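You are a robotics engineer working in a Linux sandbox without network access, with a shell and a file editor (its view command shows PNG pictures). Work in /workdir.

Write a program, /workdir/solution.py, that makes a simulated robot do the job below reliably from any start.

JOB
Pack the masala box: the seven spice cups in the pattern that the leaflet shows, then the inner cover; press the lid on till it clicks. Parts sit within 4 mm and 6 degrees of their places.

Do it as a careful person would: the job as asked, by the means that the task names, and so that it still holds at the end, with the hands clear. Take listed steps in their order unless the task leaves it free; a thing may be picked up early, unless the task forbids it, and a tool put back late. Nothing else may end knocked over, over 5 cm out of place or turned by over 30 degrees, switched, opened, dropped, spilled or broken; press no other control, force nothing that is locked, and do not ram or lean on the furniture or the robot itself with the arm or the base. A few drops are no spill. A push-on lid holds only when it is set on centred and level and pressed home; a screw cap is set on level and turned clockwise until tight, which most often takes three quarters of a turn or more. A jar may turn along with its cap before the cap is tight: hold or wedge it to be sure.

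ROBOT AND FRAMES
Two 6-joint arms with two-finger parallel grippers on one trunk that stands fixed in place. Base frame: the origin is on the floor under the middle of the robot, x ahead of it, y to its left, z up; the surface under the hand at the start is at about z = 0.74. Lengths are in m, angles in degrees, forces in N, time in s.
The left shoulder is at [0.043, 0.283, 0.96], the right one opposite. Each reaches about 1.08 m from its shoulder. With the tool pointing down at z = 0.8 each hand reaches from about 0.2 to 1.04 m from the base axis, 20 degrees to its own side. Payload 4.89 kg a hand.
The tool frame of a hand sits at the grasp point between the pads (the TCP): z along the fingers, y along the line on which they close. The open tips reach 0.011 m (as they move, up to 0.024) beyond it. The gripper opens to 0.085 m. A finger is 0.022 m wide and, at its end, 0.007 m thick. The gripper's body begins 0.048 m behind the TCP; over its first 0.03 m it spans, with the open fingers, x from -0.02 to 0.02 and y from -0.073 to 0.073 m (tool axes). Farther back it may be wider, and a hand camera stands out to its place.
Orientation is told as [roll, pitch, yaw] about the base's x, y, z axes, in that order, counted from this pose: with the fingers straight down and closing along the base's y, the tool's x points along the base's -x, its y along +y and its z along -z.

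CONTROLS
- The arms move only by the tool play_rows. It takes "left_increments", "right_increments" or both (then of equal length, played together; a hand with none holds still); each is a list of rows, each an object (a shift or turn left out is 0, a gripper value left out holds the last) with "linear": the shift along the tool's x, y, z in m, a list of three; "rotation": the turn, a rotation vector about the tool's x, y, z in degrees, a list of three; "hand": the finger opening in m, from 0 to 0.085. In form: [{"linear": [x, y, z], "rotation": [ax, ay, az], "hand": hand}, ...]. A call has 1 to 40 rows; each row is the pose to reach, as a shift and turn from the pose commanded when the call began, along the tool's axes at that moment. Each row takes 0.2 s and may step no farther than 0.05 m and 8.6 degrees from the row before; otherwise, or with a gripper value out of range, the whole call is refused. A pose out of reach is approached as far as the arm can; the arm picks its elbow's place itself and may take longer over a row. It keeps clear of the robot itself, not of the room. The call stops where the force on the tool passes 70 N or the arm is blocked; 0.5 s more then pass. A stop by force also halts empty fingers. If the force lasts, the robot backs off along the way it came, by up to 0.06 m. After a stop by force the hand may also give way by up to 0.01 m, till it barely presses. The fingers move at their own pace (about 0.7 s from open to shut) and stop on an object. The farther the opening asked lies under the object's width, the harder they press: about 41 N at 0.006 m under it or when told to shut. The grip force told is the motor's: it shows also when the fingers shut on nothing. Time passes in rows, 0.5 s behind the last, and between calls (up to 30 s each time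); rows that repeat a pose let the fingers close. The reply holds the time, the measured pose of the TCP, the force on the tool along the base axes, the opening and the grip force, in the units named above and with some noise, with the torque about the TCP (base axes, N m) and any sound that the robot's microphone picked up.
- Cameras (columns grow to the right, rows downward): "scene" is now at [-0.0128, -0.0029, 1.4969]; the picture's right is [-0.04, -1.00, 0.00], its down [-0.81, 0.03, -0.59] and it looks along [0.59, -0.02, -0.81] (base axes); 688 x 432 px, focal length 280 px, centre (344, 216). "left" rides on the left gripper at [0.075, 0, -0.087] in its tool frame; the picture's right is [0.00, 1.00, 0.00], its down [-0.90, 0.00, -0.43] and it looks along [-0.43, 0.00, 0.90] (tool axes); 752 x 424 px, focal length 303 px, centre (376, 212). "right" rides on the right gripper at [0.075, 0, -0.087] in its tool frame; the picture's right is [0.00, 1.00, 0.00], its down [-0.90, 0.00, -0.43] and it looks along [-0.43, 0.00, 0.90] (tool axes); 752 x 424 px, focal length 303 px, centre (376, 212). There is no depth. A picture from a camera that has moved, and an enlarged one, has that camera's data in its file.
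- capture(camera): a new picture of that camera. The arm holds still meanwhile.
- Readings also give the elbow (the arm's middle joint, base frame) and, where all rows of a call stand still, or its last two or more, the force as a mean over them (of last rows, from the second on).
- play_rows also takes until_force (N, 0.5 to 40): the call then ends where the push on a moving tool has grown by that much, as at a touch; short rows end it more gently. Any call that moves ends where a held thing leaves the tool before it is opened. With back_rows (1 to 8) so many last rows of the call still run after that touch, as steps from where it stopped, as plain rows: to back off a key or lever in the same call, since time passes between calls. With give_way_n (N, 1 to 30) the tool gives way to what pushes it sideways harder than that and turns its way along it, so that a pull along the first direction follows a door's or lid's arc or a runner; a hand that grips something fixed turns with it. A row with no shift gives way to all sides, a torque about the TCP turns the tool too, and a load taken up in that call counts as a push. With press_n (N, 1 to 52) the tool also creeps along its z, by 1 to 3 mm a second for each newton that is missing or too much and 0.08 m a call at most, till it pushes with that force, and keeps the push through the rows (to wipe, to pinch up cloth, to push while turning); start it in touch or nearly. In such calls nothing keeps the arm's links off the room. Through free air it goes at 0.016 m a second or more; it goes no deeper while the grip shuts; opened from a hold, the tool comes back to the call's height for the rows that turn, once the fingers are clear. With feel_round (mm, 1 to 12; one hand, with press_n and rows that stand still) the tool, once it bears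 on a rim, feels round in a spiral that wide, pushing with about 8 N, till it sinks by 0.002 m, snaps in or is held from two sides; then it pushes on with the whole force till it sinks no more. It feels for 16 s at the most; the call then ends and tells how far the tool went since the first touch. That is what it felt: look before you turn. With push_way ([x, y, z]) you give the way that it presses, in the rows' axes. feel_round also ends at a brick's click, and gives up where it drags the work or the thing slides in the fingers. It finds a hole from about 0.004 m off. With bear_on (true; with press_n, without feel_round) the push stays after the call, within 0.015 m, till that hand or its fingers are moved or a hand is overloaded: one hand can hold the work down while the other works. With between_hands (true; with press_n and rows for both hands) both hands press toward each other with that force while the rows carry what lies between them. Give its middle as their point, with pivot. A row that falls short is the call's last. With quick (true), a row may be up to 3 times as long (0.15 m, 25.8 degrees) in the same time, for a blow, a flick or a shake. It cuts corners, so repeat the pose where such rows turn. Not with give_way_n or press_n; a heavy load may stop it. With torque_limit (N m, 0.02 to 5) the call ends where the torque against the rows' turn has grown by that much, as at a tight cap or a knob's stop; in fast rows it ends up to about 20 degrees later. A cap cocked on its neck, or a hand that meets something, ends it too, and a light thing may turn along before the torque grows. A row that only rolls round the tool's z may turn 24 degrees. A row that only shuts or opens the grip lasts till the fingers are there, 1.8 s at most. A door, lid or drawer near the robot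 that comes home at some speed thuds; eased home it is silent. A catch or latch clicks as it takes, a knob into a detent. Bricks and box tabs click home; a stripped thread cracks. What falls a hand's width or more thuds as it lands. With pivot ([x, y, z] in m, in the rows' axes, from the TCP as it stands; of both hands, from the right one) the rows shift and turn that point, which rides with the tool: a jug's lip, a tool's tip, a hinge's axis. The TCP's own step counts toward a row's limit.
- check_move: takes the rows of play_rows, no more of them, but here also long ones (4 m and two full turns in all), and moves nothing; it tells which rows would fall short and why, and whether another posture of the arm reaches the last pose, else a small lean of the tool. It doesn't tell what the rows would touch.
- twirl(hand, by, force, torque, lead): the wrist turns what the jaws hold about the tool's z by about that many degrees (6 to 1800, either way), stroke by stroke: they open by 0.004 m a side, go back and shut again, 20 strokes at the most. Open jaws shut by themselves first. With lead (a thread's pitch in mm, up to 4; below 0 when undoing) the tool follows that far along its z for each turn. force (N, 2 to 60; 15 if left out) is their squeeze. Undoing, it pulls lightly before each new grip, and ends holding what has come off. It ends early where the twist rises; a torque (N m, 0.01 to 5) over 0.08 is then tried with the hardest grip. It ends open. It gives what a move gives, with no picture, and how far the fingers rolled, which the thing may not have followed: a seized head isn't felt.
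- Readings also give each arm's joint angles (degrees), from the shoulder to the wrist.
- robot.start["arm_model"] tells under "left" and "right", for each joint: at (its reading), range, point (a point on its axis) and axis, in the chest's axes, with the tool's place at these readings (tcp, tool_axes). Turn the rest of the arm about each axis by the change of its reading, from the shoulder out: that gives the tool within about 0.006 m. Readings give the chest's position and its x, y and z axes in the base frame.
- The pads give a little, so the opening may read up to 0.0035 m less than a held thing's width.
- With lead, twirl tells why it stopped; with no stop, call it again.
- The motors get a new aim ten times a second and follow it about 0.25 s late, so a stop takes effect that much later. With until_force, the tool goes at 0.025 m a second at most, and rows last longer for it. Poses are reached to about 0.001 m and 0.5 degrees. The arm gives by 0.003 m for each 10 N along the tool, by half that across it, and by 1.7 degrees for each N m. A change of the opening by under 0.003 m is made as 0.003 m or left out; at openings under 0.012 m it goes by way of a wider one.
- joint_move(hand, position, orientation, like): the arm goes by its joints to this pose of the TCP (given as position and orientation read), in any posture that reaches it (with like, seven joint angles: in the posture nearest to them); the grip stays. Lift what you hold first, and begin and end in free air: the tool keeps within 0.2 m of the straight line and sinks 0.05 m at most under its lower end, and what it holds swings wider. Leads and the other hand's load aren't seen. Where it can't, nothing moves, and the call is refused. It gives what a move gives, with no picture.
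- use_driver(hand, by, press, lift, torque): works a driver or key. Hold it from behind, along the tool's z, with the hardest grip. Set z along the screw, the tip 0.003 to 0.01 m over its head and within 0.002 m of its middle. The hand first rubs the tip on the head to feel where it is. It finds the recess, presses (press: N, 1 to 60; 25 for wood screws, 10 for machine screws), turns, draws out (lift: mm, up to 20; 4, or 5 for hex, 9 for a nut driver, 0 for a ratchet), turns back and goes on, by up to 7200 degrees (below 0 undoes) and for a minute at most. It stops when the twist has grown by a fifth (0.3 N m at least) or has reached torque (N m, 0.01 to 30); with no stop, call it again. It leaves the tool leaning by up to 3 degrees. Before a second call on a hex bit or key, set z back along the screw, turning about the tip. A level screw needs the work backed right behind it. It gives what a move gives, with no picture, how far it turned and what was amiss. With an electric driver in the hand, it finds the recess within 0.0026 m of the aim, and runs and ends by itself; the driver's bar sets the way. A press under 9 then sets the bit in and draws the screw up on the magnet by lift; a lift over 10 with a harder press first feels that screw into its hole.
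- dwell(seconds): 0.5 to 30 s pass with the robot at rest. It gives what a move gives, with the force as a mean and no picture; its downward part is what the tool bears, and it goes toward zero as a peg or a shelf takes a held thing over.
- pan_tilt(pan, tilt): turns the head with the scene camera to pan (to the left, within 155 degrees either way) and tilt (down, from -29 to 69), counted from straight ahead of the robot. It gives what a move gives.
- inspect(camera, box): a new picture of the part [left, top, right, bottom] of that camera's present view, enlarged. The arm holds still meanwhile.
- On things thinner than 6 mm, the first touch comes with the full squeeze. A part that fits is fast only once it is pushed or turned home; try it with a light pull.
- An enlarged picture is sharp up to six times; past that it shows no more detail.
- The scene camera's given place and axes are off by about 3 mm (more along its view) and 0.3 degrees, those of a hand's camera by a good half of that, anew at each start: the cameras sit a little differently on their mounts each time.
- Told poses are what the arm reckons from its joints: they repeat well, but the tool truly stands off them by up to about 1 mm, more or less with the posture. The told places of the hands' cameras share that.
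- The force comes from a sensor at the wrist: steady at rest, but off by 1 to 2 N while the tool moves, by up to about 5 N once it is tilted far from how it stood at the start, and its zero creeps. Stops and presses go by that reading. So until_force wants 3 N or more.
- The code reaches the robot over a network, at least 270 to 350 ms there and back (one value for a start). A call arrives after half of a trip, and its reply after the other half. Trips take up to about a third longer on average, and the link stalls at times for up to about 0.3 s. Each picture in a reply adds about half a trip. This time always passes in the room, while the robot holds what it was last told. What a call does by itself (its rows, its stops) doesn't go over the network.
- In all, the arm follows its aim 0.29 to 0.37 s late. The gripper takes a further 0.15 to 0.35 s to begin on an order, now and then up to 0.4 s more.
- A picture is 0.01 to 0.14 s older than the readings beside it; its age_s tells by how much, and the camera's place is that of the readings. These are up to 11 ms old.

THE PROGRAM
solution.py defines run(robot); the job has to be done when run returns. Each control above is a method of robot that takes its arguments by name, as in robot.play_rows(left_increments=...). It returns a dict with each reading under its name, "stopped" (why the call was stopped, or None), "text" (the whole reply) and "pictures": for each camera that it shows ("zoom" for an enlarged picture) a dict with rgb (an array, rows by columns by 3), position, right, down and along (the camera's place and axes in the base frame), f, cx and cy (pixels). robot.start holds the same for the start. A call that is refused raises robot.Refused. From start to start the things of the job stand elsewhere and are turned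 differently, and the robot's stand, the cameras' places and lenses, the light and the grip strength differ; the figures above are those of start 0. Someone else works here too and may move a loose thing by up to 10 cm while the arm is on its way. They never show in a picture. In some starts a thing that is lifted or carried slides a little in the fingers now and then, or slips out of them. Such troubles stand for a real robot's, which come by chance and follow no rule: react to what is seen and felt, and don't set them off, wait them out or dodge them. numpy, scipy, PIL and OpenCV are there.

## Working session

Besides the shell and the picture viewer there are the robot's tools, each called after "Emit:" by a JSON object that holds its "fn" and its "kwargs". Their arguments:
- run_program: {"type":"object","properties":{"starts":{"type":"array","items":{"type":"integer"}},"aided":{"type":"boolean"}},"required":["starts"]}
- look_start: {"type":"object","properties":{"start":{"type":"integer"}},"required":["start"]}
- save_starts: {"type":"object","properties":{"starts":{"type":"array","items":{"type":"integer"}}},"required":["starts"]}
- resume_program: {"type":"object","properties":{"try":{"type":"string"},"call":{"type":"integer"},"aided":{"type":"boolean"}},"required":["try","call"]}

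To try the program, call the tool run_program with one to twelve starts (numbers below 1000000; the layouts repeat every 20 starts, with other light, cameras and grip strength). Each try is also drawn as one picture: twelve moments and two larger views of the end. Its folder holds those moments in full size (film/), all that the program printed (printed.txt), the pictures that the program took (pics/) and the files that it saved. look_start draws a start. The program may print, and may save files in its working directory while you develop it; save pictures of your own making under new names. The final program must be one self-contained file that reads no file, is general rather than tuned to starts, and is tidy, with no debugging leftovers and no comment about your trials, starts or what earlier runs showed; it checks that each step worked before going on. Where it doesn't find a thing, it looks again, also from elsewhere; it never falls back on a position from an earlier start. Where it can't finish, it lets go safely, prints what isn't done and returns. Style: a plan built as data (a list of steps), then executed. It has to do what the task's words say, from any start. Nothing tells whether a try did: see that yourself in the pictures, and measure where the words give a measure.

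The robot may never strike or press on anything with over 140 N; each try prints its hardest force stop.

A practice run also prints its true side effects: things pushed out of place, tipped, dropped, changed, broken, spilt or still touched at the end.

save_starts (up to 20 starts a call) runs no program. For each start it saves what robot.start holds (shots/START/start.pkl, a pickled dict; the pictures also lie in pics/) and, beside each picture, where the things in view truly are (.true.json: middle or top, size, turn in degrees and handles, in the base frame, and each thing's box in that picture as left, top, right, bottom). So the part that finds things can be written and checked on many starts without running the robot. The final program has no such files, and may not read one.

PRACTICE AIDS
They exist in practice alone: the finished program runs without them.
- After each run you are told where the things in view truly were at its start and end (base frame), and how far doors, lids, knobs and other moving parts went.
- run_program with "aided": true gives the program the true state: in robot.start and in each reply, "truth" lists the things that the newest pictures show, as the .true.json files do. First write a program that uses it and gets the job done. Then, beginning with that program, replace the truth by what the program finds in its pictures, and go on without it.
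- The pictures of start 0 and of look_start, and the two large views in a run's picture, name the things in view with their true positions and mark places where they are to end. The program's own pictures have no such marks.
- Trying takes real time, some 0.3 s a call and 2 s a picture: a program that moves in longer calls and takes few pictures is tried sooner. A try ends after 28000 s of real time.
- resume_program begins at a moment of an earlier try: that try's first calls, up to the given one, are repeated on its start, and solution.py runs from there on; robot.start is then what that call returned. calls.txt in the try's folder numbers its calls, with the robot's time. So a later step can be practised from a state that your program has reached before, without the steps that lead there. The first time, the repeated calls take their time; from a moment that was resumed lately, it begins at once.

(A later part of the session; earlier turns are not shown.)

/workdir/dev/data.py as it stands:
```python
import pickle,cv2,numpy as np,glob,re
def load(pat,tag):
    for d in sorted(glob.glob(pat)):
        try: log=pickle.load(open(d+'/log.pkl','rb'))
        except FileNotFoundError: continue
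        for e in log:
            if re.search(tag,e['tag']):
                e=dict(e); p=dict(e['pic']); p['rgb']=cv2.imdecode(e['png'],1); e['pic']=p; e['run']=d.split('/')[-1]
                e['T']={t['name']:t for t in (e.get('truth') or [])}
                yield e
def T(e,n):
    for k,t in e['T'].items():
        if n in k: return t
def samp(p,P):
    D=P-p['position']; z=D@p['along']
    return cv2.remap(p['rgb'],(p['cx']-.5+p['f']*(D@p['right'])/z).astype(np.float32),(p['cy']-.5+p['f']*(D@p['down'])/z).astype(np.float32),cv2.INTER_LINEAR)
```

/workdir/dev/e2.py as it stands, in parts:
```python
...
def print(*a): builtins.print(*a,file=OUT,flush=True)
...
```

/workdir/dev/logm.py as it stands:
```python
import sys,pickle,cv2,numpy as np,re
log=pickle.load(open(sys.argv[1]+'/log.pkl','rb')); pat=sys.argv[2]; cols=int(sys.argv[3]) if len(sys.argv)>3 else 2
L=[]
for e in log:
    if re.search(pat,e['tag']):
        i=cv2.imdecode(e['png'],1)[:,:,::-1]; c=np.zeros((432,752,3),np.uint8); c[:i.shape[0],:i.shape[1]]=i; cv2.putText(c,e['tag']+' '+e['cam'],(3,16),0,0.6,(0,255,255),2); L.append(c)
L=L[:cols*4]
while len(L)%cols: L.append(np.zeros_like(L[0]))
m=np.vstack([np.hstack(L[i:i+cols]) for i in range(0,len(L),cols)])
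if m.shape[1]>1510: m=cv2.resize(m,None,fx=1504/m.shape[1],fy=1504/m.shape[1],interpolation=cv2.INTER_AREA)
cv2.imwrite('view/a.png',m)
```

View /workdir/view/a.png

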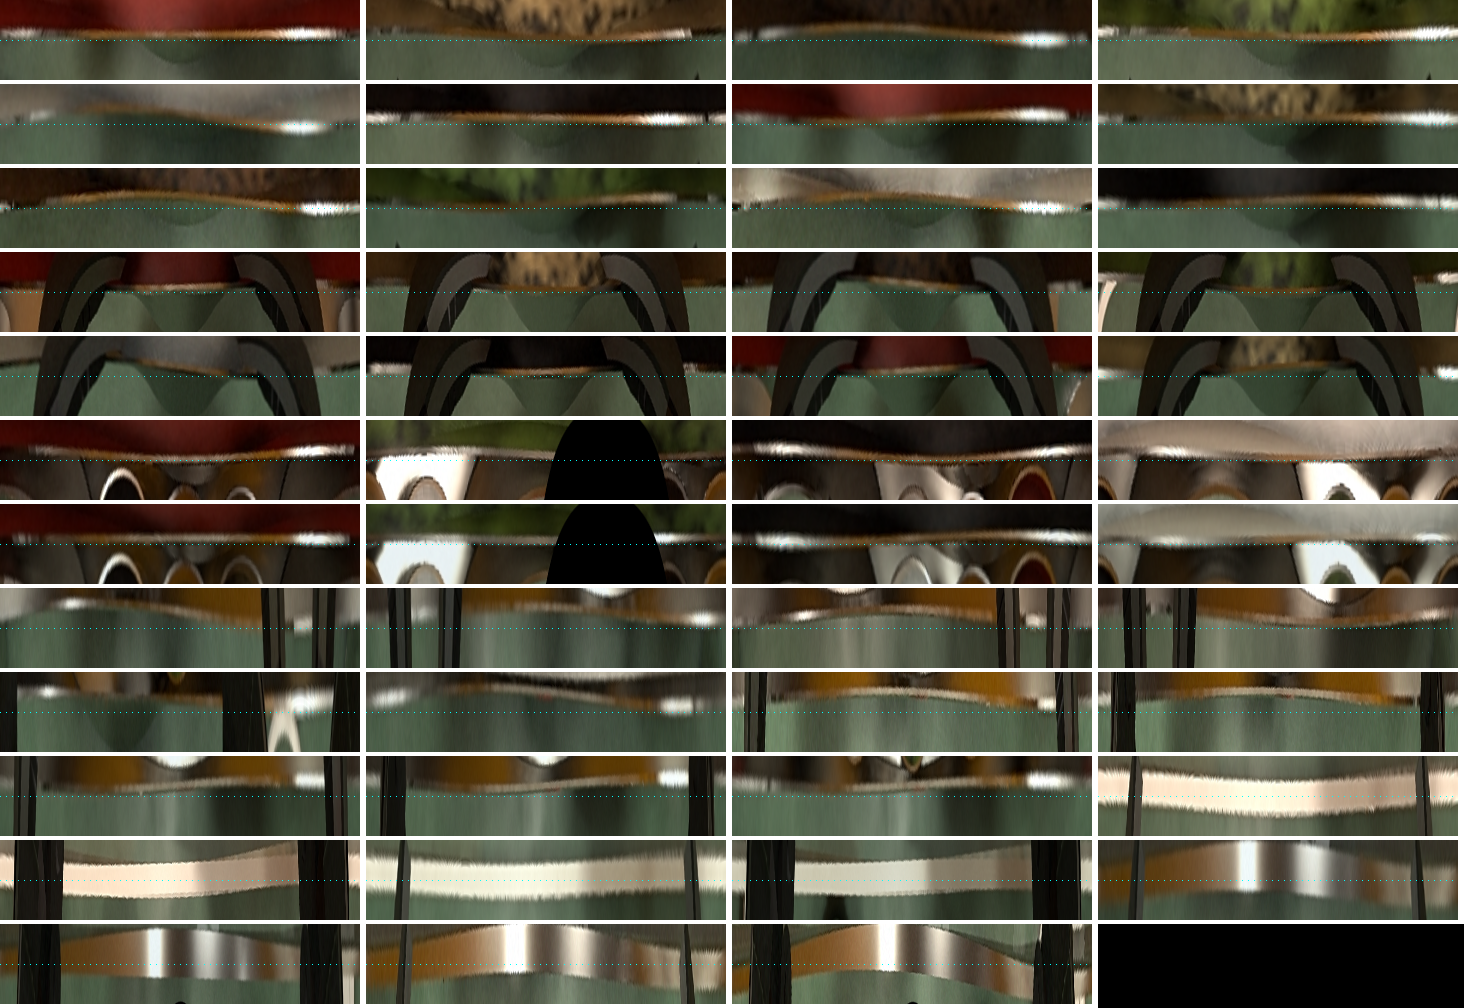

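```bash
cd /workdir; cat > dev/v0.py <<'E'
import cv2, numpy as np
from scipy.optimize import least_squares
from scipy.spatial.transform import Rotation
UP=np.array([0,0,1.])
class View:
    def __init__(self, picture, tool=None, opening=0.0, mount=np.zeros(3)):
        self.rgb = np.sqrt(np.asarray(picture["rgb"], np.float32) / 255)
        self.axes = np.array([picture["right"], picture["down"], picture["along"]], float)
        self.eye = np.array(picture["position"], float)
        self.f = picture["f"]
        self.centre = np.array([picture["cx"], picture["cy"]], float)
        self.tool, self.opening = tool, opening
        if tool is not None:
            self.eye += tool[1] @ mount
    def pixel(self, points):
        local = (np.asarray(points) - self.eye) @ self.axes.T
        return self.centre + self.f * local[..., :2] / np.maximum(local[..., 2:], 1e-3)
    def colours(self, points):
        uv = (self.pixel(points) - 0.5).astype(np.float32)
        return cv2.remap(self.rgb, uv[..., 0], uv[..., 1], cv2.INTER_LINEAR, borderMode=cv2.BORDER_REPLICATE)
    def sees(self, points):
        uv = self.pixel(points)
        seen = ((uv > 2) & (uv < np.array(self.rgb.shape[1::-1]) - 2)).all(-1)
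        if self.tool is not None:
            place, axes = self.tool
            eye, local = (self.eye - place) @ axes, (points - place) @ axes
            for face in (0.014, 0.0, -0.014):
                share = (face - eye[0]) / np.minimum(local[..., 0] - eye[0], -1e-6)
                y = np.abs(eye[1] + share * (local[..., 1] - eye[1])) - self.opening / 2
                z = eye[2] + share * (local[..., 2] - eye[2])
                finger = (z < 0.026) & (y > -0.005) & (y < 0.011 + np.maximum(0.012 - z, 0))
                seen &= ~((share < 1) & (finger | (z < -0.03)))
        return seen
def frame(normal):
    x=np.cross([0,1,0],normal); x/=np.linalg.norm(x); return np.array([x,np.cross(normal,x),normal])
def response(strip, step, width):
    """strip: angles x radii x 3"""
    if width:
        k=max(1,int(round(width/step)))
        a,b=np.roll(strip,k,1),np.roll(strip,-k,1)
        t=np.clip(((strip-a)*(b-a)).sum(-1)/(((b-a)**2).sum(-1)+1e-6),0,1)
        r=np.linalg.norm(strip-a-t[...,None]*(b-a),axis=-1)
    else:
        k=3; r=np.linalg.norm(np.roll(strip,k,1)-np.roll(strip,-k,1),axis=-1)/2
    r[:,:k]=0; r[:,-k:]=0
    return r
def trace(view, centre, normal, circle, window, n=120):
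    radius,height,width=circle; step=0.0002
    ang=np.arange(n)*2*np.pi/n; F=frame(normal); out=np.c_[np.cos(ang),np.sin(ang)]@F[:2]
    off=np.arange(-round((window+0.002)/step),round((window+0.002)/step)+1)*step
    P=centre+height*normal+out[:,None]*(radius+off)[None,:,None]
    side=np.cross(normal,out)[:,None]*0.0006
    strip=(view.colours(P)+view.colours(P+side)+view.colours(P-side))/3
    strip=cv2.GaussianBlur(strip,(0,0),sigmaX=1.2,sigmaY=0.01)
    r=response(strip,step,width)
    seen=view.sees(P[:,[0,len(off)//2,-1]]).all(1) if window<0.003 else view.sees(P[:,len(off)//2])
    r[~seen]=0
    return out,off,P,r,seen
def fit(view, centre, circles, free, normal=UP, windows=(0.003,0.0015,0.001), search=0.005, free_r=False):
    centre=np.array(centre,float); normal=np.array(normal,float)
    if search:
        g=np.arange(-search,search+1e-6,0.0004); D=np.stack(np.meshgrid(g,g),-1).reshape(-1,2)@frame(normal)[:2]; tot=0
        for c in circles:
            out,off,P,r,seen=trace(view,centre,normal,c,1.5*search)
            r=r/(r+0.04); r=cv2.GaussianBlur(r,(0,0),sigmaX=2,sigmaY=0.01)
            idx=np.clip(np.round((D@out.T-off[0])/0.0002).astype(int),0,len(off)-1)
            tot=tot+r[np.arange(len(out)),idx].sum(1)
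        centre=centre+D[np.argmax(tot)]
    dr=0
    for w in windows:
        pts=[];wt=[];rad=[];hh=[];nseen=0
        for c in circles:
            out,off,P,r,seen=trace(view,centre,normal,(c[0]+dr,c[1],c[2]),w)
            k=np.argmax(r*np.exp(-0.5*(off/w)**2)*(np.abs(off)<=w+0.0003),1); i=np.arange(len(k))
            lo=np.clip(k[:,None]+np.arange(-3,4),0,len(off)-1); rr=r[i[:,None],lo]; rr=np.maximum(rr-0.6*rr.max(1,keepdims=True),0)+1e-9
            p=(P[i[:,None],lo]*rr[...,None]).sum(1)/rr.sum(1)[:,None]
            s=r[i,k]; ok=seen&(s>0.012); nseen+=seen.sum()
            pts.append(p[ok]); wt.append((s/(s+0.04))[ok]); rad.append(np.full(ok.sum(),c[0])); hh.append(np.full(ok.sum(),c[1]))
        pts,wt,rad,hh=map(np.concatenate,(pts,wt,rad,hh))
        if len(pts)<12: return None
        rays=pts-view.eye; c0=centre.copy(); n0=normal.copy()
        def unpack(x):
            q=np.zeros(6); q[:free]=x[:free]
            n=n0+np.array([q[3],q[4],0])*10; return c0+q[:3],n/np.linalg.norm(n),(x[-1] if free_r else 0)
        def miss(x):
            c,n,d=unpack(x); o=c+hh[:,None]*n
            t=((o-view.eye)@n)/(rays@n)
            return np.linalg.norm(view.eye+t[:,None]*rays-o,axis=1)-rad-d
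        sol=least_squares(lambda x:miss(x)*wt,np.zeros(free+free_r),loss='cauchy',f_scale=w/8,x_scale=0.001)
        centre,normal,dr=unpack(sol.x); m=miss(sol.x)
    return dict(c=centre,n=normal,dr=dr,support=(np.abs(m)<0.0005).sum()/max(nseen,1),seen=nseen/120/len(circles),rms=np.median(np.abs(m)))
R0=np.diag([-1.,1.,-1.])
def mk(e,mount=np.zeros(3)):
    h=e['cam']
    if h=='scene': return View(e['pic'])
    st=e['state']; R=Rotation.from_euler('xyz',st[h+'_orientation'],degrees=True).as_matrix()@R0
    return View(e['pic'],(np.array(st[h+'_position']),R),st[h+'_opening'],mount)
E
cat > dev/t1.py <<'E'
import sys; sys.path.insert(0,'dev')
from data import *; from v0 import *
np.set_printoptions(precision=2,suppress=True,linewidth=200)
RB=float(sys.argv[1])
for run in ('10','11','12','15','16'):
  E=list(load('runs/008_start'+run,'.'))
  for h in ('left','right'):
    A=[];y=[];S=[]
    for e in E:
        if e['tag']=='calib' and e['cam']==h:
            t=T(e,'round masala'); c=np.array([*t['centre'][:2],0.789]); v=mk(e)
            f=fit(v,c,[(RB,0,0.0014)],3); R=v.tool[1]
            A.append(np.c_[np.eye(3)[:,:2],-R]); y.append(f['c']-[0,0,0.789]); S.append(round(f['support'],2))
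    A=np.vstack(A); y=np.concatenate(y); x=np.linalg.lstsq(A,y,rcond=None)[0]; res=(y-A@x).reshape(-1,3)*1e3
    m=x[2:]
    print(run,h,'mount',m*1e3,'box err',(x[:2]-c[:2])*1e3,'res xy',np.abs(res[:,:2]).max().round(2),'z',res[:,2],S)
    for tag in ('look','near','held','placed'):
        er=[]
        for e in E:
            if e['cam']==h and e['tag'].startswith(tag) and not re.search('inner|domed',e['tag']):
                t=T(e,e['tag'].split()[1]); c=np.array(t['centre'])+[0,0,0.018]
                f=fit(mk(e,m),c,[(0.0268,0,0.0013)],2,free_r=True); er.append([*(f['c']-c)[:2]*1e3,f['dr']*1e3,f['support'],f['seen']])
        er=np.array(er); print('     ',tag,'mean',er.mean(0),'sd',er.std(0),'minsup',er[:,3].min().round(2))
E
python3 dev/t1.py 0.0888
```

```text
10 left mount [0.25 0.56 0.67] box err [-0.16 -0.45] res xy 0.15 z [ 0.3  -0.08 -0.21 -0.01] [np.float64(0.85), np.float64(0.95), np.float64(0.91), np.float64(0.93)]
      look mean [-0.53 -0.46  0.21  0.96  0.89] sd [0.12 0.19 0.02 0.05 0.01] minsup 0.9
      near mean [-0.46 -0.3   0.25  0.89  0.47] sd [0.06 0.28 0.04 0.04 0.  ] minsup 0.86
      held mean [-0.73 -0.58  0.02  0.91  0.5 ] sd [0.43 0.41 0.54 0.05 0.  ] minsup 0.83
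      placed mean [-0.16 -0.97 -0.13  0.8   0.81] sd [0.44 0.35 0.5  0.14 0.12] minsup 0.68
10 right mount [ 1.36  0.03 -0.83] box err [ 0.38 -0.35] res xy 0.09 z [ 0.05 -0.34  0.45 -0.16] [np.float64(0.91), np.float64(0.9), np.float64(0.82), np.float64(0.89)]
      look mean [-0.09 -0.97 -0.08  0.91  0.89] sd [0.23 0.68 0.4  0.07 0.03] minsup 0.83
      near mean [-0.   -1.   -0.15  0.9   0.46] sd [0.37 0.28 0.38 0.05 0.02] minsup 0.82
      held mean [ 0.16 -0.63 -0.16  0.94  0.49] sd [0.6  0.36 0.36 0.05 0.  ] minsup 0.86
      placed mean [-0.17 -0.59  0.07  0.82  0.74] sd [0.12 0.14 0.05 0.09 0.21] minsup 0.68
11 left mount [ 1.69  0.45 -1.8 ] box err [ 0.21 -0.95] res xy 0.15 z [ 0.24  0.15 -0.18 -0.21] [np.float64(0.8), np.float64(0.89), np.float64(0.9), np.float64(0.92)]
      look mean [-0.09 -0.86  0.14  0.89  0.9 ] sd [0.01 0.43 0.09 0.08 0.  ] minsup 0.81
      near mean [ 0.08 -0.61  0.14  0.93  0.45] sd [0.01 0.22 0.03 0.07 0.01] minsup 0.86
      held mean [-0.81 -1.05  0.02  0.73  0.51] sd [0.25 0.22 0.05 0.05 0.01] minsup 0.68
      placed mean [-0.26 -0.48  0.4   0.73  0.88] sd [0.64 0.3  0.35 0.03 0.01] minsup 0.7
11 right mount [ 0.05 -1.12 -1.03] box err [ 0.46 -1.41] res xy 0.17 z [ 0.19 -0.09  0.07 -0.17] [np.float64(0.91), np.float64(0.91), np.float64(0.78), np.float64(0.93)]
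      look mean [ 0.17 -1.28  0.09  0.95  0.89] sd [0.22 0.37 0.09 0.02 0.02] minsup 0.93
      near mean [ 0.44 -1.11  0.19  0.96  0.47] sd [0.35 0.33 0.23 0.02 0.02] minsup 0.93
      held mean [-0.1  -1.04  0.05  0.94  0.5 ] sd [0.43 0.32 0.16 0.03 0.  ] minsup 0.9
      placed mean [ 0.29 -0.87  0.17  0.86  0.86] sd [0.42 0.27 0.19 0.07 0.01] minsup 0.78
12 left mount [ 2.19  1.1  -1.83] box err [-0.33  0.62] res xy 0.21 z [-0.09 -0.03  0.23 -0.1 ] [np.float64(0.87), np.float64(0.92), np.float64(0.91), np.float64(0.95)]
      look mean [-0.31  0.33  0.12  0.98  0.89] sd [0.12 0.07 0.05 0.01 0.01] minsup 0.97
      near mean [-0.53 -0.   -0.34  0.91  0.47] sd [0.37 0.5  0.43 0.09 0.  ] minsup 0.82
      held mean [-0.65 -0.02 -0.34  0.86  0.51] sd [0.78 0.13 0.07 0.12 0.  ] minsup 0.74
      placed mean [-0.62  0.08  0.39  0.79  0.87] sd [0.01 0.01 0.3  0.01 0.01] minsup 0.78
12 right mount [ 0.08 -0.43 -0.65] box err [-0.1   0.38] res xy 0.13 z [ 0.21  0.06 -0.06 -0.2 ] [np.float64(0.92), np.float64(0.89), np.float64(0.87), np.float64(0.94)]
      look mean [0.18 0.08 0.04 0.89 0.88] sd [0.29 0.28 0.1  0.05 0.02] minsup 0.83
      near mean [0.33 0.13 0.03 0.9  0.45] sd [0.37 0.3  0.03 0.03 0.01] minsup 0.85
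      held mean [ 0.11 -0.05 -0.18  0.87  0.49] sd [0.6  0.28 0.46 0.03 0.01] minsup 0.85
      placed mean [0.34 0.01 0.08 0.87 0.87] sd [0.35 0.44 0.14 0.07 0.01] minsup 0.74
15 left mount [ 1.97 -0.19 -2.87] box err [ 0.16 -0.92] res xy 0.06 z [ 0.11  0.07 -0.13 -0.05] [np.float64(0.91), np.float64(0.95), np.float64(0.85), np.float64(0.95)]
      look mean [-0.52 -0.83  0.21  0.96  0.88] sd [0.32 0.23 0.04 0.03 0.  ] minsup 0.94
      near mean [-0.71 -0.73  0.24  0.91  0.49] sd [0.27 0.16 0.03 0.12 0.01] minsup 0.74
      held mean [-0.4  -0.15  0.23  0.89  0.5 ] sd [0.32 0.61 0.14 0.03 0.  ] minsup 0.87
      placed mean [ 0.07 -0.76  0.07  0.82  0.87] sd [0.72 0.44 0.56 0.09 0.01] minsup 0.74
15 right mount [ 0.16 -1.87  2.33] box err [ 0.42 -1.05] res xy 0.17 z [ 0.14  0.12 -0.23 -0.03] [np.float64(0.95), np.float64(0.89), np.float64(0.76), np.float64(0.94)]
      look mean [ 0.26 -0.58  0.14  0.94  0.88] sd [0.1  0.29 0.07 0.03 0.02] minsup 0.9
      near mean [ 0.14 -0.63  0.18  0.93  0.47] sd [0.17 0.3  0.02 0.05 0.02] minsup 0.86
      held mean [ 0.28 -0.8   0.24  0.92  0.48] sd [0.25 0.47 0.08 0.04 0.01] minsup 0.85
      placed mean [ 0.22 -0.38  0.21  0.87  0.89] sd [0.49 0.4  0.14 0.05 0.01] minsup 0.82
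16 left mount [-0.94  1.26 -3.56] box err [-1.74 -0.85] res xy 0.22 z [ 0.01 -0.08  0.31 -0.24] [np.float64(0.82), np.float64(0.91), np.float64(0.99), np.float64(0.98)]
      look mean [-1.11 -0.34  0.17  0.97  0.87] sd [0.23 0.44 0.03 0.02 0.01] minsup 0.95
      near mean [-0.89 -0.51  0.06  0.78  0.48] sd [0.26 0.19 0.01 0.08 0.01] minsup 0.7
      held mean [-1.54 -0.44 -0.21  0.87  0.5 ] sd [0.72 0.24 0.29 0.05 0.  ] minsup 0.82
      placed mean [-0.83 -0.86  0.12  0.84  0.85] sd [0.11 0.08 0.05 0.04 0.  ] minsup 0.79
16 right mount [ 0.32  1.29 -3.13] box err [ 0.08 -0.9 ] res xy 0.26 z [ 0.07 -0.09  0.18 -0.16] [np.float64(0.78), np.float64(0.77), np.float64(0.73), np.float64(0.86)]
      look mean [ 1.26 -0.47  0.09  0.89  0.85] sd [0.14 0.33 0.09 0.08 0.02] minsup 0.74
      near mean [ 1.26 -0.13  0.01  0.9   0.43] sd [0.18 0.38 0.15 0.03 0.01] minsup 0.85
      held mean [ 1.07  0.39 -0.22  0.91  0.48] sd [0.73 0.37 0.41 0.06 0.  ] minsup 0.83
      placed mean [ 0.77 -0.59 -0.02  0.8   0.86] sd [0.47 0.32 0.38 0.13 0.01] minsup 0.63
```

```bash
cd /workdir; cat > dev/t2.py <<'E'
import sys; sys.path.insert(0,'dev')
from data import *; from v0 import *
np.set_printoptions(precision=2,suppress=True,linewidth=200)
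out={}
for run in ('11','12','15','16','10'):
  E=list(load('runs/008_start'+run,'calib|inner|domed|pressed'))
  for h in ('left','right'):
    A=[];y=[]
    for e in E:
        if e['tag']=='calib' and e['cam']==h:
            t=T(e,'round masala'); c=np.array([*t['centre'][:2],0.789]); v=mk(e)
            f=fit(v,c,[(0.0888,0,0.0014)],3); R=v.tool[1]
            A.append(np.c_[np.eye(3)[:,:2],-R]); y.append(f['c']-[0,0,0.789])
    A=np.vstack(A); y=np.concatenate(y); x=np.linalg.lstsq(A,y,rcond=None)[0]; m=x[2:]
    for e in E:
        if e['cam']!=h or e['tag'].startswith(('calib','box','pressed')): continue
        if run=='10' and 'domed' in e['tag'] and not re.match('look|near',e['tag']): continue
        n='inner' if 'inner' in e['tag'] else 'domed'; t=T(e,n); c=np.array([*t['centre'][:2],t['centre'][2]-(0.0093 if n=='inner' else 0.023)])
        for name,circ in ({'cov_out':(0.0865,0.004,0),'cov_in':(0.0795,0.004,0)} if n=='inner' else {'lid_out':(0.0925,0.011,0),'lid_in':(0.083,0.014,0)}).items():
            f=fit(mk(e,m),c,[circ],3,search=0.002)
            out.setdefault((name,e['tag'].split()[0]),[]).append([*(f['c']-c)*1e3,f['support']])
for k in sorted(out): a=np.array(out[k]); print(k,len(a),'mean',a.mean(0),'sd',a.std(0))
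E
python3 dev/t2.py; python3 dev/logm.py runs/008_start12 'tile' 2
```

```text
('cov_in', 'held') 5 mean [ 0.23 -0.09 -1.08  0.94] sd [0.55 0.48 0.55 0.05]
('cov_in', 'look') 5 mean [-0.08 -0.54 -0.5   1.  ] sd [0.47 0.57 0.44 0.  ]
('cov_in', 'near') 5 mean [ 0.01 -0.69 -0.36  1.  ] sd [0.56 0.44 0.41 0.01]
('cov_in', 'over') 10 mean [ 0.54 -0.53 -0.59  0.96] sd [0.49 0.57 0.3  0.05]
('cov_in', 'placed') 5 mean [ 0.2  -0.57 -0.36  0.99] sd [0.18 0.32 0.47 0.01]
('cov_in', 'set') 5 mean [ 0.27 -0.51 -0.67  1.  ] sd [0.35 0.43 0.41 0.01]
('cov_out', 'held') 5 mean [ 0.21 -0.33 -1.59  1.  ] sd [0.54 0.29 0.26 0.  ]
('cov_out', 'look') 5 mean [-0.08 -0.56 -0.89  1.  ] sd [0.4  0.57 0.33 0.  ]
('cov_out', 'near') 5 mean [ 0.09 -0.71 -0.99  1.  ] sd [0.52 0.43 0.19 0.  ]
('cov_out', 'over') 10 mean [ 0.47 -0.51 -1.61  1.  ] sd [0.45 0.58 0.21 0.01]
('cov_out', 'placed') 5 mean [ 0.41 -0.49 -1.14  1.  ] sd [0.09 0.3  0.1  0.  ]
('cov_out', 'set') 5 mean [ 0.68 -0.46 -1.61  1.  ] sd [0.25 0.42 0.3  0.  ]
('lid_in', 'held') 4 mean [-0.69 -0.23 -0.04  0.93] sd [0.57 0.39 1.45 0.06]
('lid_in', 'look') 5 mean [-0.21 -0.35  1.54  0.99] sd [0.52 0.42 0.16 0.01]
('lid_in', 'near') 5 mean [-0.25 -0.31  1.43  0.98] sd [0.5  0.47 0.04 0.01]
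('lid_in', 'over') 8 mean [-0.59 -0.3   1.29  0.9 ] sd [0.67 0.34 0.2  0.03]
('lid_in', 'placed') 4 mean [-0.45 -0.47  1.35  0.92] sd [0.79 0.38 0.18 0.02]
('lid_in', 'set') 4 mean [-0.48 -0.29  1.3   0.91] sd [0.66 0.28 0.29 0.03]
('lid_out', 'held') 4 mean [-1.13 -0.45  1.09  0.98] sd [0.47 0.31 0.3  0.03]
('lid_out', 'look') 5 mean [-0.91 -0.36  2.29  0.98] sd [0.52 0.42 0.12 0.01]
('lid_out', 'near') 5 mean [-0.87 -0.35  1.73  0.99] sd [0.49 0.46 0.08 0.01]
('lid_out', 'over') 8 mean [-1.11 -0.3   1.2   0.99] sd [0.7  0.38 0.19 0.03]
('lid_out', 'placed') 4 mean [-0.99 -0.45  1.89  1.  ] sd [0.76 0.38 0.04 0.  ]
('lid_out', 'set') 4 mean [-1.04 -0.31  1.24  1.  ] sd [0.72 0.29 0.24 0.  ]
```

View /workdir/view/a.png

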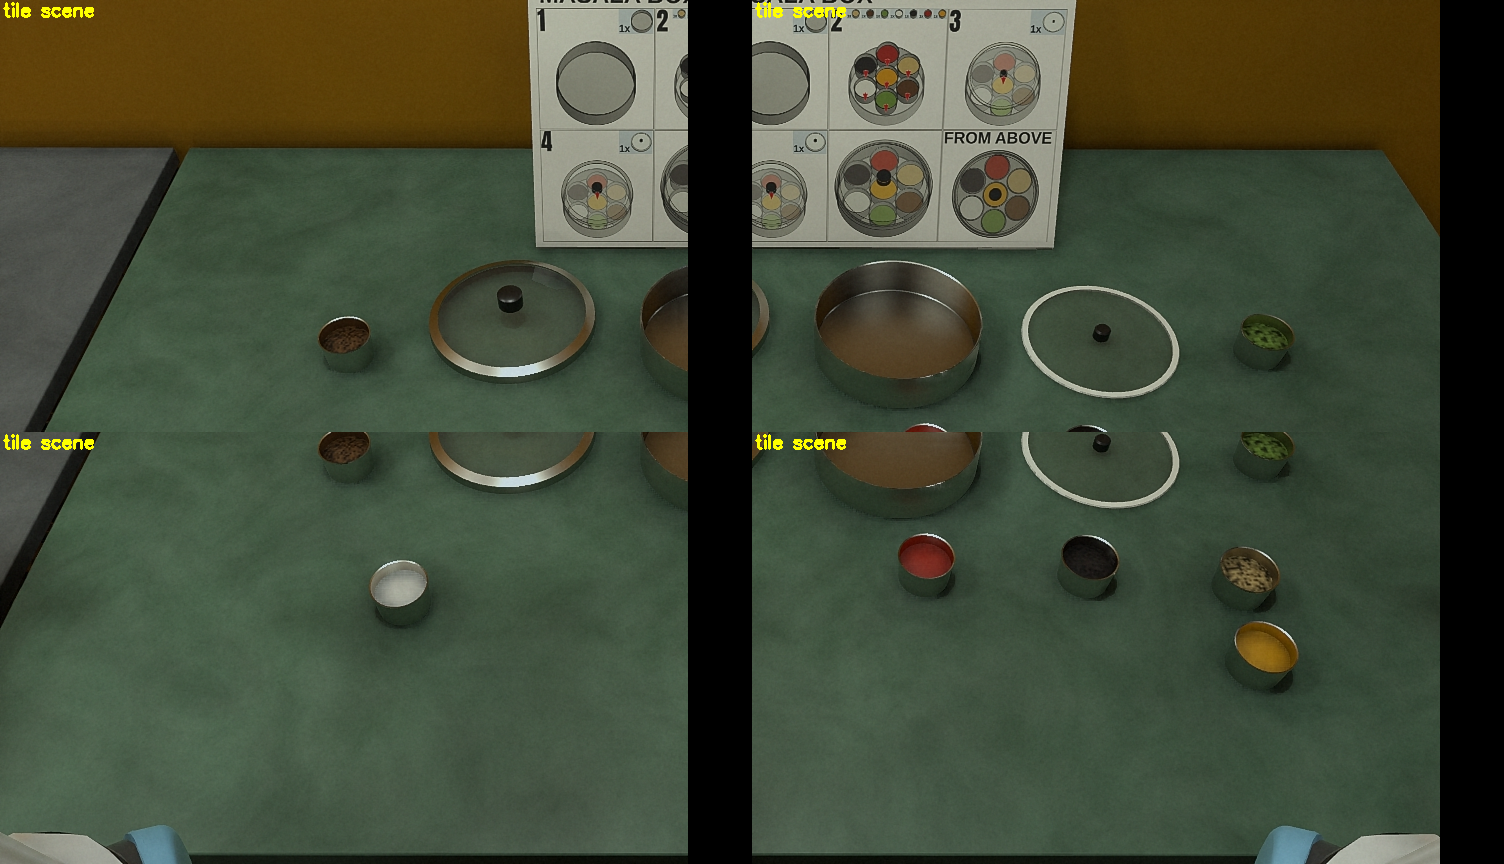

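```bash
cd /workdir; cat > dev/vision.py <<'E'
"""Pack a masala box: seven spice cups as its leaflet shows, the inner cover, then the lid."""
from dataclasses import dataclass, field

import cv2
import numpy as np
from scipy.optimize import least_squares, linear_sum_assignment
from scipy.spatial.transform import Rotation

# ---------------------------------------------------------------- the parts (m)

UP = np.array([0.0, 0.0, 1.0])
TABLE_Z = 0.74                      # roughly; each hand feels for the exact height
WORK_AREA = ((0.22, 1.12), (-0.80, 0.80))


@dataclass(frozen=True)
class Shape:
    """A round part. Its pose is the middle of its foot and the direction of its axis."""
    radius: float
    height: float
    circles: tuple                  # (radius, height, width): a thin rim, or an edge if width is 0
    knob: tuple = None              # (radius, length)


CUP = Shape(0.028, 0.036, ((0.0269, 0.036, 0.0013),))
BOX = Shape(0.091, 0.049, ((0.0888, 0.049, 0.0014),))
COVER = Shape(0.087, 0.019, ((0.0865, 0.003, 0), (0.0796, 0.0033, 0)), (0.009, 0.016))
LID = Shape(0.095, 0.046, ((0.0937, 0.0104, 0), (0.0833, 0.015, 0)), (0.014, 0.018))
SPICE_LEVEL = 0.029                 # top of the spice over the cup's foot
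BOX_FLOOR = 0.004
LID_SEAT = 0.040                    # the lid's foot over the box's foot once it is home
PITCH = 0.0588                      # from the middle cup to the six round it
SHEET = (0.42, 0.30)


def unit(vector):
    return vector / np.linalg.norm(vector)


def heading(degrees):
    return np.array([np.cos(np.radians(degrees)), np.sin(np.radians(degrees))])


def apart(a, b):
    """Level distance between two places."""
    return float(np.linalg.norm(np.asarray(a)[:2] - np.asarray(b)[:2]))


def angle_between(a, b):
    return float(np.degrees(np.arccos(np.clip(np.dot(a, b), -1, 1))))


def plane_axes(normal):
    first = unit(np.cross([0.0, 1.0, 0.0], normal))
    return np.array([first, np.cross(normal, first)])


def ring_points(centre, radii, axis=UP, count=36):
    """Points on circles round an axis: count x len(radii) x 3."""
    outward = heading(np.arange(count) * 360 / count).T @ plane_axes(axis)
    return centre + outward[:, None] * np.asarray(radii)[None, :, None]


# ---------------------------------------------------------------- seeing

class View:
    """A picture with its camera. For a hand camera, it knows what the gripper hides."""

    def __init__(self, picture, tool=None, opening=0.0, mount=None):
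        self.image = np.sqrt(np.asarray(picture["rgb"], np.float32) / 255)
        self.axes = np.array([picture["right"], picture["down"], picture["along"]], float)
        self.eye = np.array(picture["position"], float)
        self.focal = picture["f"]
        self.middle = np.array([picture["cx"], picture["cy"]], float)
        self.tool, self.opening = tool, opening
        if mount is not None:
            self.eye += tool[1] @ mount

    def pixel(self, points):
        local = (np.asarray(points) - self.eye) @ self.axes.T
        return self.middle + self.focal * local[..., :2] / np.maximum(local[..., 2:], 1e-3)

    def ray(self, pixel):
        return np.append((np.asarray(pixel) - self.middle) / self.focal, 1) @ self.axes

    def colours(self, points):
        uv = (self.pixel(points) - 0.5).astype(np.float32)
        return cv2.remap(self.image, uv[..., 0], uv[..., 1], cv2.INTER_LINEAR,
                         borderMode=cv2.BORDER_REPLICATE)

    def sees(self, points):
        uv = self.pixel(points)
        seen = ((uv > 2) & (uv < np.array(self.image.shape[1::-1]) - 2)).all(-1)
        if self.tool is not None:
            place, axes = self.tool
            eye, local = (self.eye - place) @ axes, (points - place) @ axes
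            for face in (0.014, 0.0, -0.014):
                share = (face - eye[0]) / np.minimum(local[..., 0] - eye[0], -1e-6)
                y = np.abs(eye[1] + share * (local[..., 1] - eye[1])) - self.opening / 2
                z = eye[2] + share * (local[..., 2] - eye[2])
                finger = (z < 0.026) & (y > -0.005) & (y < 0.011 + np.maximum(0.012 - z, 0))
                seen &= ~((share < 1) & (finger | (z < -0.03)))
        return seen


def stitch(tiles):
    """One picture from enlarged pictures of equal scale, all from the same camera place."""
    cx, cy = (max(tile[key] for tile in tiles) for key in ("cx", "cy"))
    corners = [(round(cy - tile["cy"]), round(cx - tile["cx"])) for tile in tiles]
    rows, columns = tiles[0]["rgb"].shape[:2]
    canvas = np.zeros((*(np.max(corners, 0) + (rows, columns)), 3), np.uint8)
    for tile, (top, left) in zip(tiles, corners):
        canvas[top:top + rows, left:left + columns] = tile["rgb"]
    return {**tiles[0], "rgb": canvas, "cx": cx, "cy": cy}


@dataclass
class Fit:
    """Where a part was seen, and the share of its visible circles that the picture bears out."""
    foot: np.ndarray
    axis: np.ndarray
    support: float

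    @property
    def tilt(self):
        return angle_between(self.axis, UP)


def circle_candidates(view, shape, foot_z, area, cell, count):
    """The likeliest feet of a level part within an area, by edges that run along its circles."""
    margin = shape.radius + 3 * cell
    xs, ys = (np.arange(low - margin, high + margin, cell) for low, high in area)
    x, y = np.meshgrid(xs, ys, indexing="ij")
    score = np.zeros(x.shape, np.float32)
    for radius, height, _ in shape.circles:
        points = np.dstack([x, y, np.full(x.shape, foot_z + height)])
        flat = cv2.GaussianBlur(view.colours(points), (0, 0), 0.7)
        seen = view.sees(points).astype(np.float32)
        gx, gy = (cv2.Sobel(flat, cv2.CV_32F, *order, scale=1 / 8) for order in ((0, 1), (1, 0)))
        weight = seen / ((gx * gx + gy * gy).sum(-1) + 0.012 ** 2)
        span = np.arange(-round(margin / cell), round(margin / cell) + 1) * cell
        u, v = np.meshgrid(span, span, indexing="ij")
        ring = np.exp(-0.5 * ((np.hypot(u, v) - radius) / (0.7 * cell)) ** 2)
        ring, twice = ring / ring.sum(), 2 * np.arctan2(v, u)
        along = (cv2.filter2D((gx * gx - gy * gy).sum(-1) * weight, -1, ring * np.cos(twice))
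                 + cv2.filter2D((2 * gx * gy).sum(-1) * weight, -1, ring * np.sin(twice)))
        score += along / np.maximum(cv2.filter2D(seen, -1, ring), 0.55) / len(shape.circles)
    score[(x < area[0][0]) | (x > area[0][1]) | (y < area[1][0]) | (y > area[1][1])] = 0
    found = []
    while len(found) < count and score.max() > 0.2:
        best = np.unravel_index(np.argmax(score), score.shape)
        found.append(np.array([x[best], y[best], foot_z]))
        score[np.hypot(x - x[best], y - y[best]) < 0.012] = 0
    return found


STRIP_STEP = 0.0002


def circle_response(view, foot, axis, circle, window):
    """How much each point near a circle looks like it: angles x radial offsets."""
    radius, height, width = circle
    blur = np.linalg.norm(foot - view.eye) / view.focal
    reach = max(3, round(max(width, 1.3 * blur if width else 0.8 * blur) / STRIP_STEP))
    half = round(window / STRIP_STEP) + reach + 3
    offsets = np.arange(-half, half + 1) * STRIP_STEP
    points = ring_points(foot + height * axis, radius + offsets, axis, 120)
    side = np.cross(axis, points[:, -1:] - points[:, :1]) * 0.0006 / np.ptp(offsets)
    strip = sum(view.colours(points + k * side) for k in (-1, 0, 1)) / 3
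    strip = cv2.GaussianBlur(strip, (0, 0), sigmaX=1.2, sigmaY=0.01)
    inner, outer = np.roll(strip, reach, 1), np.roll(strip, -reach, 1)
    step = outer - inner
    if width:       # a rim's colour is no blend of the colours on its two sides
        blend = np.clip(((strip - inner) * step).sum(-1) / ((step ** 2).sum(-1) + 1e-6), 0, 1)
        response = np.linalg.norm(strip - inner - blend[..., None] * step, axis=-1)
    else:
        response = np.linalg.norm(step, axis=-1) / 2
    seen = view.sees(points[:, half])
    response[:, :reach] = response[:, -reach:] = response[~seen] = 0
    return offsets, points, response, seen


def best_shift(view, shape, foot, axis, search):
    """The shift across its axis, up to `search`, that lays a part's circles on the picture."""
    steps = np.arange(-search, search + 1e-6, 0.0004)
    shifts = np.dstack(np.meshgrid(steps, steps)).reshape(-1, 2) @ plane_axes(axis)
    total = 0
    for circle in shape.circles:
        offsets, points, response, _ = circle_response(view, foot, axis, circle, 1.5 * search)
        response = cv2.GaussianBlur(response / (response + 0.04), (0, 0), sigmaX=2, sigmaY=0.01)
        outward = (points[:, -1] - points[:, 0]) / np.ptp(offsets)
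        column = np.round((shifts @ outward.T - offsets[0]) / STRIP_STEP).astype(int)
        total = total + response[np.arange(len(outward)), column].sum(1)
    return shifts[np.argmax(total)]


def circle_marks(view, shape, foot, axis, window):
    """Rays to the points that look most like the circles, with weight, radius and height."""
    marks, visible = [], 0
    for circle in shape.circles:
        offsets, points, response, seen = circle_response(view, foot, axis, circle, window)
        near = np.exp(-0.5 * (offsets / window) ** 2) * (np.abs(offsets) <= window + 0.0003)
        rows = np.arange(len(response))[:, None]
        peak = np.argmax(response * near, 1)[:, None]
        around = np.clip(peak + np.arange(-3, 4), 0, len(offsets) - 1)
        top = response[rows, around]
        top = np.maximum(top - 0.6 * top.max(1, keepdims=True), 0) + 1e-9
        rays = (points[rows, around] * top[..., None]).sum(1) / top.sum(1)[:, None] - view.eye
        strength = response[rows, peak][:, 0]
        table = np.c_[rays, strength / (strength + 0.04), np.tile(circle[:2], (len(rays), 1))]
        marks.append(table[strength > 0.012])
        visible += seen.sum()
    return np.vstack(marks), max(visible, 40 * len(shape.circles))


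def fit_part(view, shape, foot, axis=UP, freedom=2, search=0.004, windows=(0.002, 0.001)):
    """Refine a pose: 2 freedoms shift it level, 3 also up and down, 5 also tilt it."""
    foot = foot + best_shift(view, shape, foot, axis, search)
    blur = max(1.0, np.linalg.norm(foot - view.eye) / view.focal / 0.0009)
    for window in blur * np.array(windows):
        marks, visible = circle_marks(view, shape, foot, axis, window)
        if len(marks) < 12:
            return Fit(foot, axis, 0.0)
        rays, weights, radii, heights = marks[:, :3], *marks[:, 3:].T

        def posed(change):
            change = np.pad(change, (0, 5 - freedom))
            return foot + change[:3], unit(axis + np.append(change[3:], 0) / shape.radius)

        def misses(change):
            place, direction = posed(change)
            centres = place + heights[:, None] * direction - view.eye
            hits = rays * ((centres @ direction) / (rays @ direction))[:, None]
            return np.linalg.norm(hits - centres, axis=1) - radii

        change = least_squares(lambda c: misses(c) * weights, np.zeros(freedom), loss="cauchy",
                               f_scale=window / 8, x_scale=0.001, max_nfev=25).x
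        support = (np.abs(misses(change)) < 0.0004 * blur).sum() / visible
        foot, axis = posed(change)
    return Fit(foot, axis, float(support))


def patch_colour(view, points):
    """Log colour of the visible points, or None if hardly any is visible."""
    seen = view.sees(points)
    if seen.sum() < 8:
        return None
    return 2 * np.log(np.median(view.colours(points)[seen], axis=0) + 0.1)


def table_colour(view, shape, foot):
    return patch_colour(view, ring_points(foot, shape.radius + np.array([0.03, 0.04, 0.05])))


def spice_colour(view, foot):
    return patch_colour(view, ring_points(foot + SPICE_LEVEL * UP, np.linspace(0.003, 0.017, 8)))
E
cat > dev/t3.py <<'E'
import sys; sys.path.insert(0,'dev')
from data import *; from vision import *
import time
np.set_printoptions(precision=2,suppress=True,linewidth=200)
for run in ('4','10','11','12','15','16'):
    E=list(load('runs/008_start'+run,'tile|overview')); v=View(stitch([e['pic'] for e in E[2:]])); TT={}
    for e in E: TT.update(e['T'])
    def who(p):
        d,n=min((apart(p,t['centre']),n) for n,t in TT.items()); return f"{n.split()[0][:5]}{d*1e3:.0f}" if d<0.06 else f"?({p[0]:.2f},{p[1]:.2f})"
    t0=time.time()
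    for nm,sh,k in (('cup',CUP,11),('box',BOX,4),('cov',COVER,4),('lid',LID,4)):
        C=circle_candidates(v,sh,0.74,WORK_AREA,0.002,k)
        F=[fit_part(v,sh,c) for c in C]
        print(run,nm,' '.join(f"{who(f.foot)}:{f.support:.2f}" for f in F))
    print(time.time()-t0)
E
python3 dev/t3.py
```

```text
4 cup turme5:0.85 chill5:0.85 salt7:0.59 musta4:0.72 cumin7:0.66 coria6:0.54 carda7:0.62 chill29:0.24 salt32:0.32 ?(1.08,-0.06):0.38 turme17:0.42
4 box domed55:0.50 round8:0.72 ?(0.80,0.13):0.47 ?(0.73,-0.08):0.28
4 cov white10:0.76 domed16:0.35 domed7:0.34 white17:0.35
4 lid domed8:0.73 white28:0.36 domed19:0.47 round37:0.38
2.3063101768493652
10 cup turme3:0.66 salt4:0.51 chill3:0.69 musta3:0.53 cumin3:0.83 coria3:0.77 carda2:0.79 ?(0.26,0.37):0.33 coria20:0.34 turme23:0.19 ?(0.26,-0.38):0.31
10 box domed46:0.68 round2:0.70 domed53:0.44 round54:0.26
10 cov white2:0.82 domed12:0.24 domed17:0.32 white7:0.24
10 lid domed3:0.88 white18:0.28 domed16:0.28 white16:0.24
1.987260103225708
11 cup salt4:0.42 chill5:0.91 turme8:0.70 cumin6:0.57 musta4:0.76 carda6:0.66 coria6:0.46 musta15:0.36 salt14:0.23 chill18:0.22 salt6:0.38
11 box domed39:0.68 round6:0.53 domed45:0.53 domed40:0.38
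11 cov white6:0.83 domed4:0.35 white6:0.78 domed19:0.32
11 lid domed7:0.87 white17:0.33 domed7:0.32 domed23:0.28
2.30924129486084
12 cup turme3:0.82 salt3:0.57 chill3:0.83 musta2:0.66 cumin3:0.53 carda5:0.54 coria3:0.66 chill24:0.23 salt25:0.28 musta26:0.35 ?(0.25,-0.38):0.40
12 box domed43:0.62 round4:0.75 domed50:0.42 round52:0.29
12 cov white4:0.77 white12:0.24 domed13:0.31 domed11:0.21
12 lid domed2:0.90 white20:0.20 domed17:0.23 domed13:0.27
1.6971569061279297
15 cup turme8:0.79 chill5:0.72 salt4:0.47 cumin6:0.53 musta9:0.54 coria16:0.70 carda9:0.61 salt21:0.26 salt10:0.44 chill20:0.29 cumin18:0.42
15 box domed37:0.57 round10:0.48 domed43:0.51 round41:0.34
15 cov white13:0.46 domed5:0.35 white9:0.37 domed18:0.46
15 lid domed5:0.61 white4:0.39 white9:0.33 domed12:0.31
1.918778419494629
16 cup salt4:0.40 turme4:0.60 chill3:0.83 musta5:0.61 cumin4:0.53 carda4:0.62 coria4:0.70 salt20:0.24 round30:0.20 salt11:0.46 ?(0.94,0.00):0.33
16 box domed42:0.53 round5:0.59 domed47:0.41 domed49:0.23
16 cov white4:0.84 domed12:0.31 domed12:0.30 domed11:0.25
16 lid domed3:0.98 domed17:0.30 white20:0.24 domed13:0.25
1.7347841262817383
```

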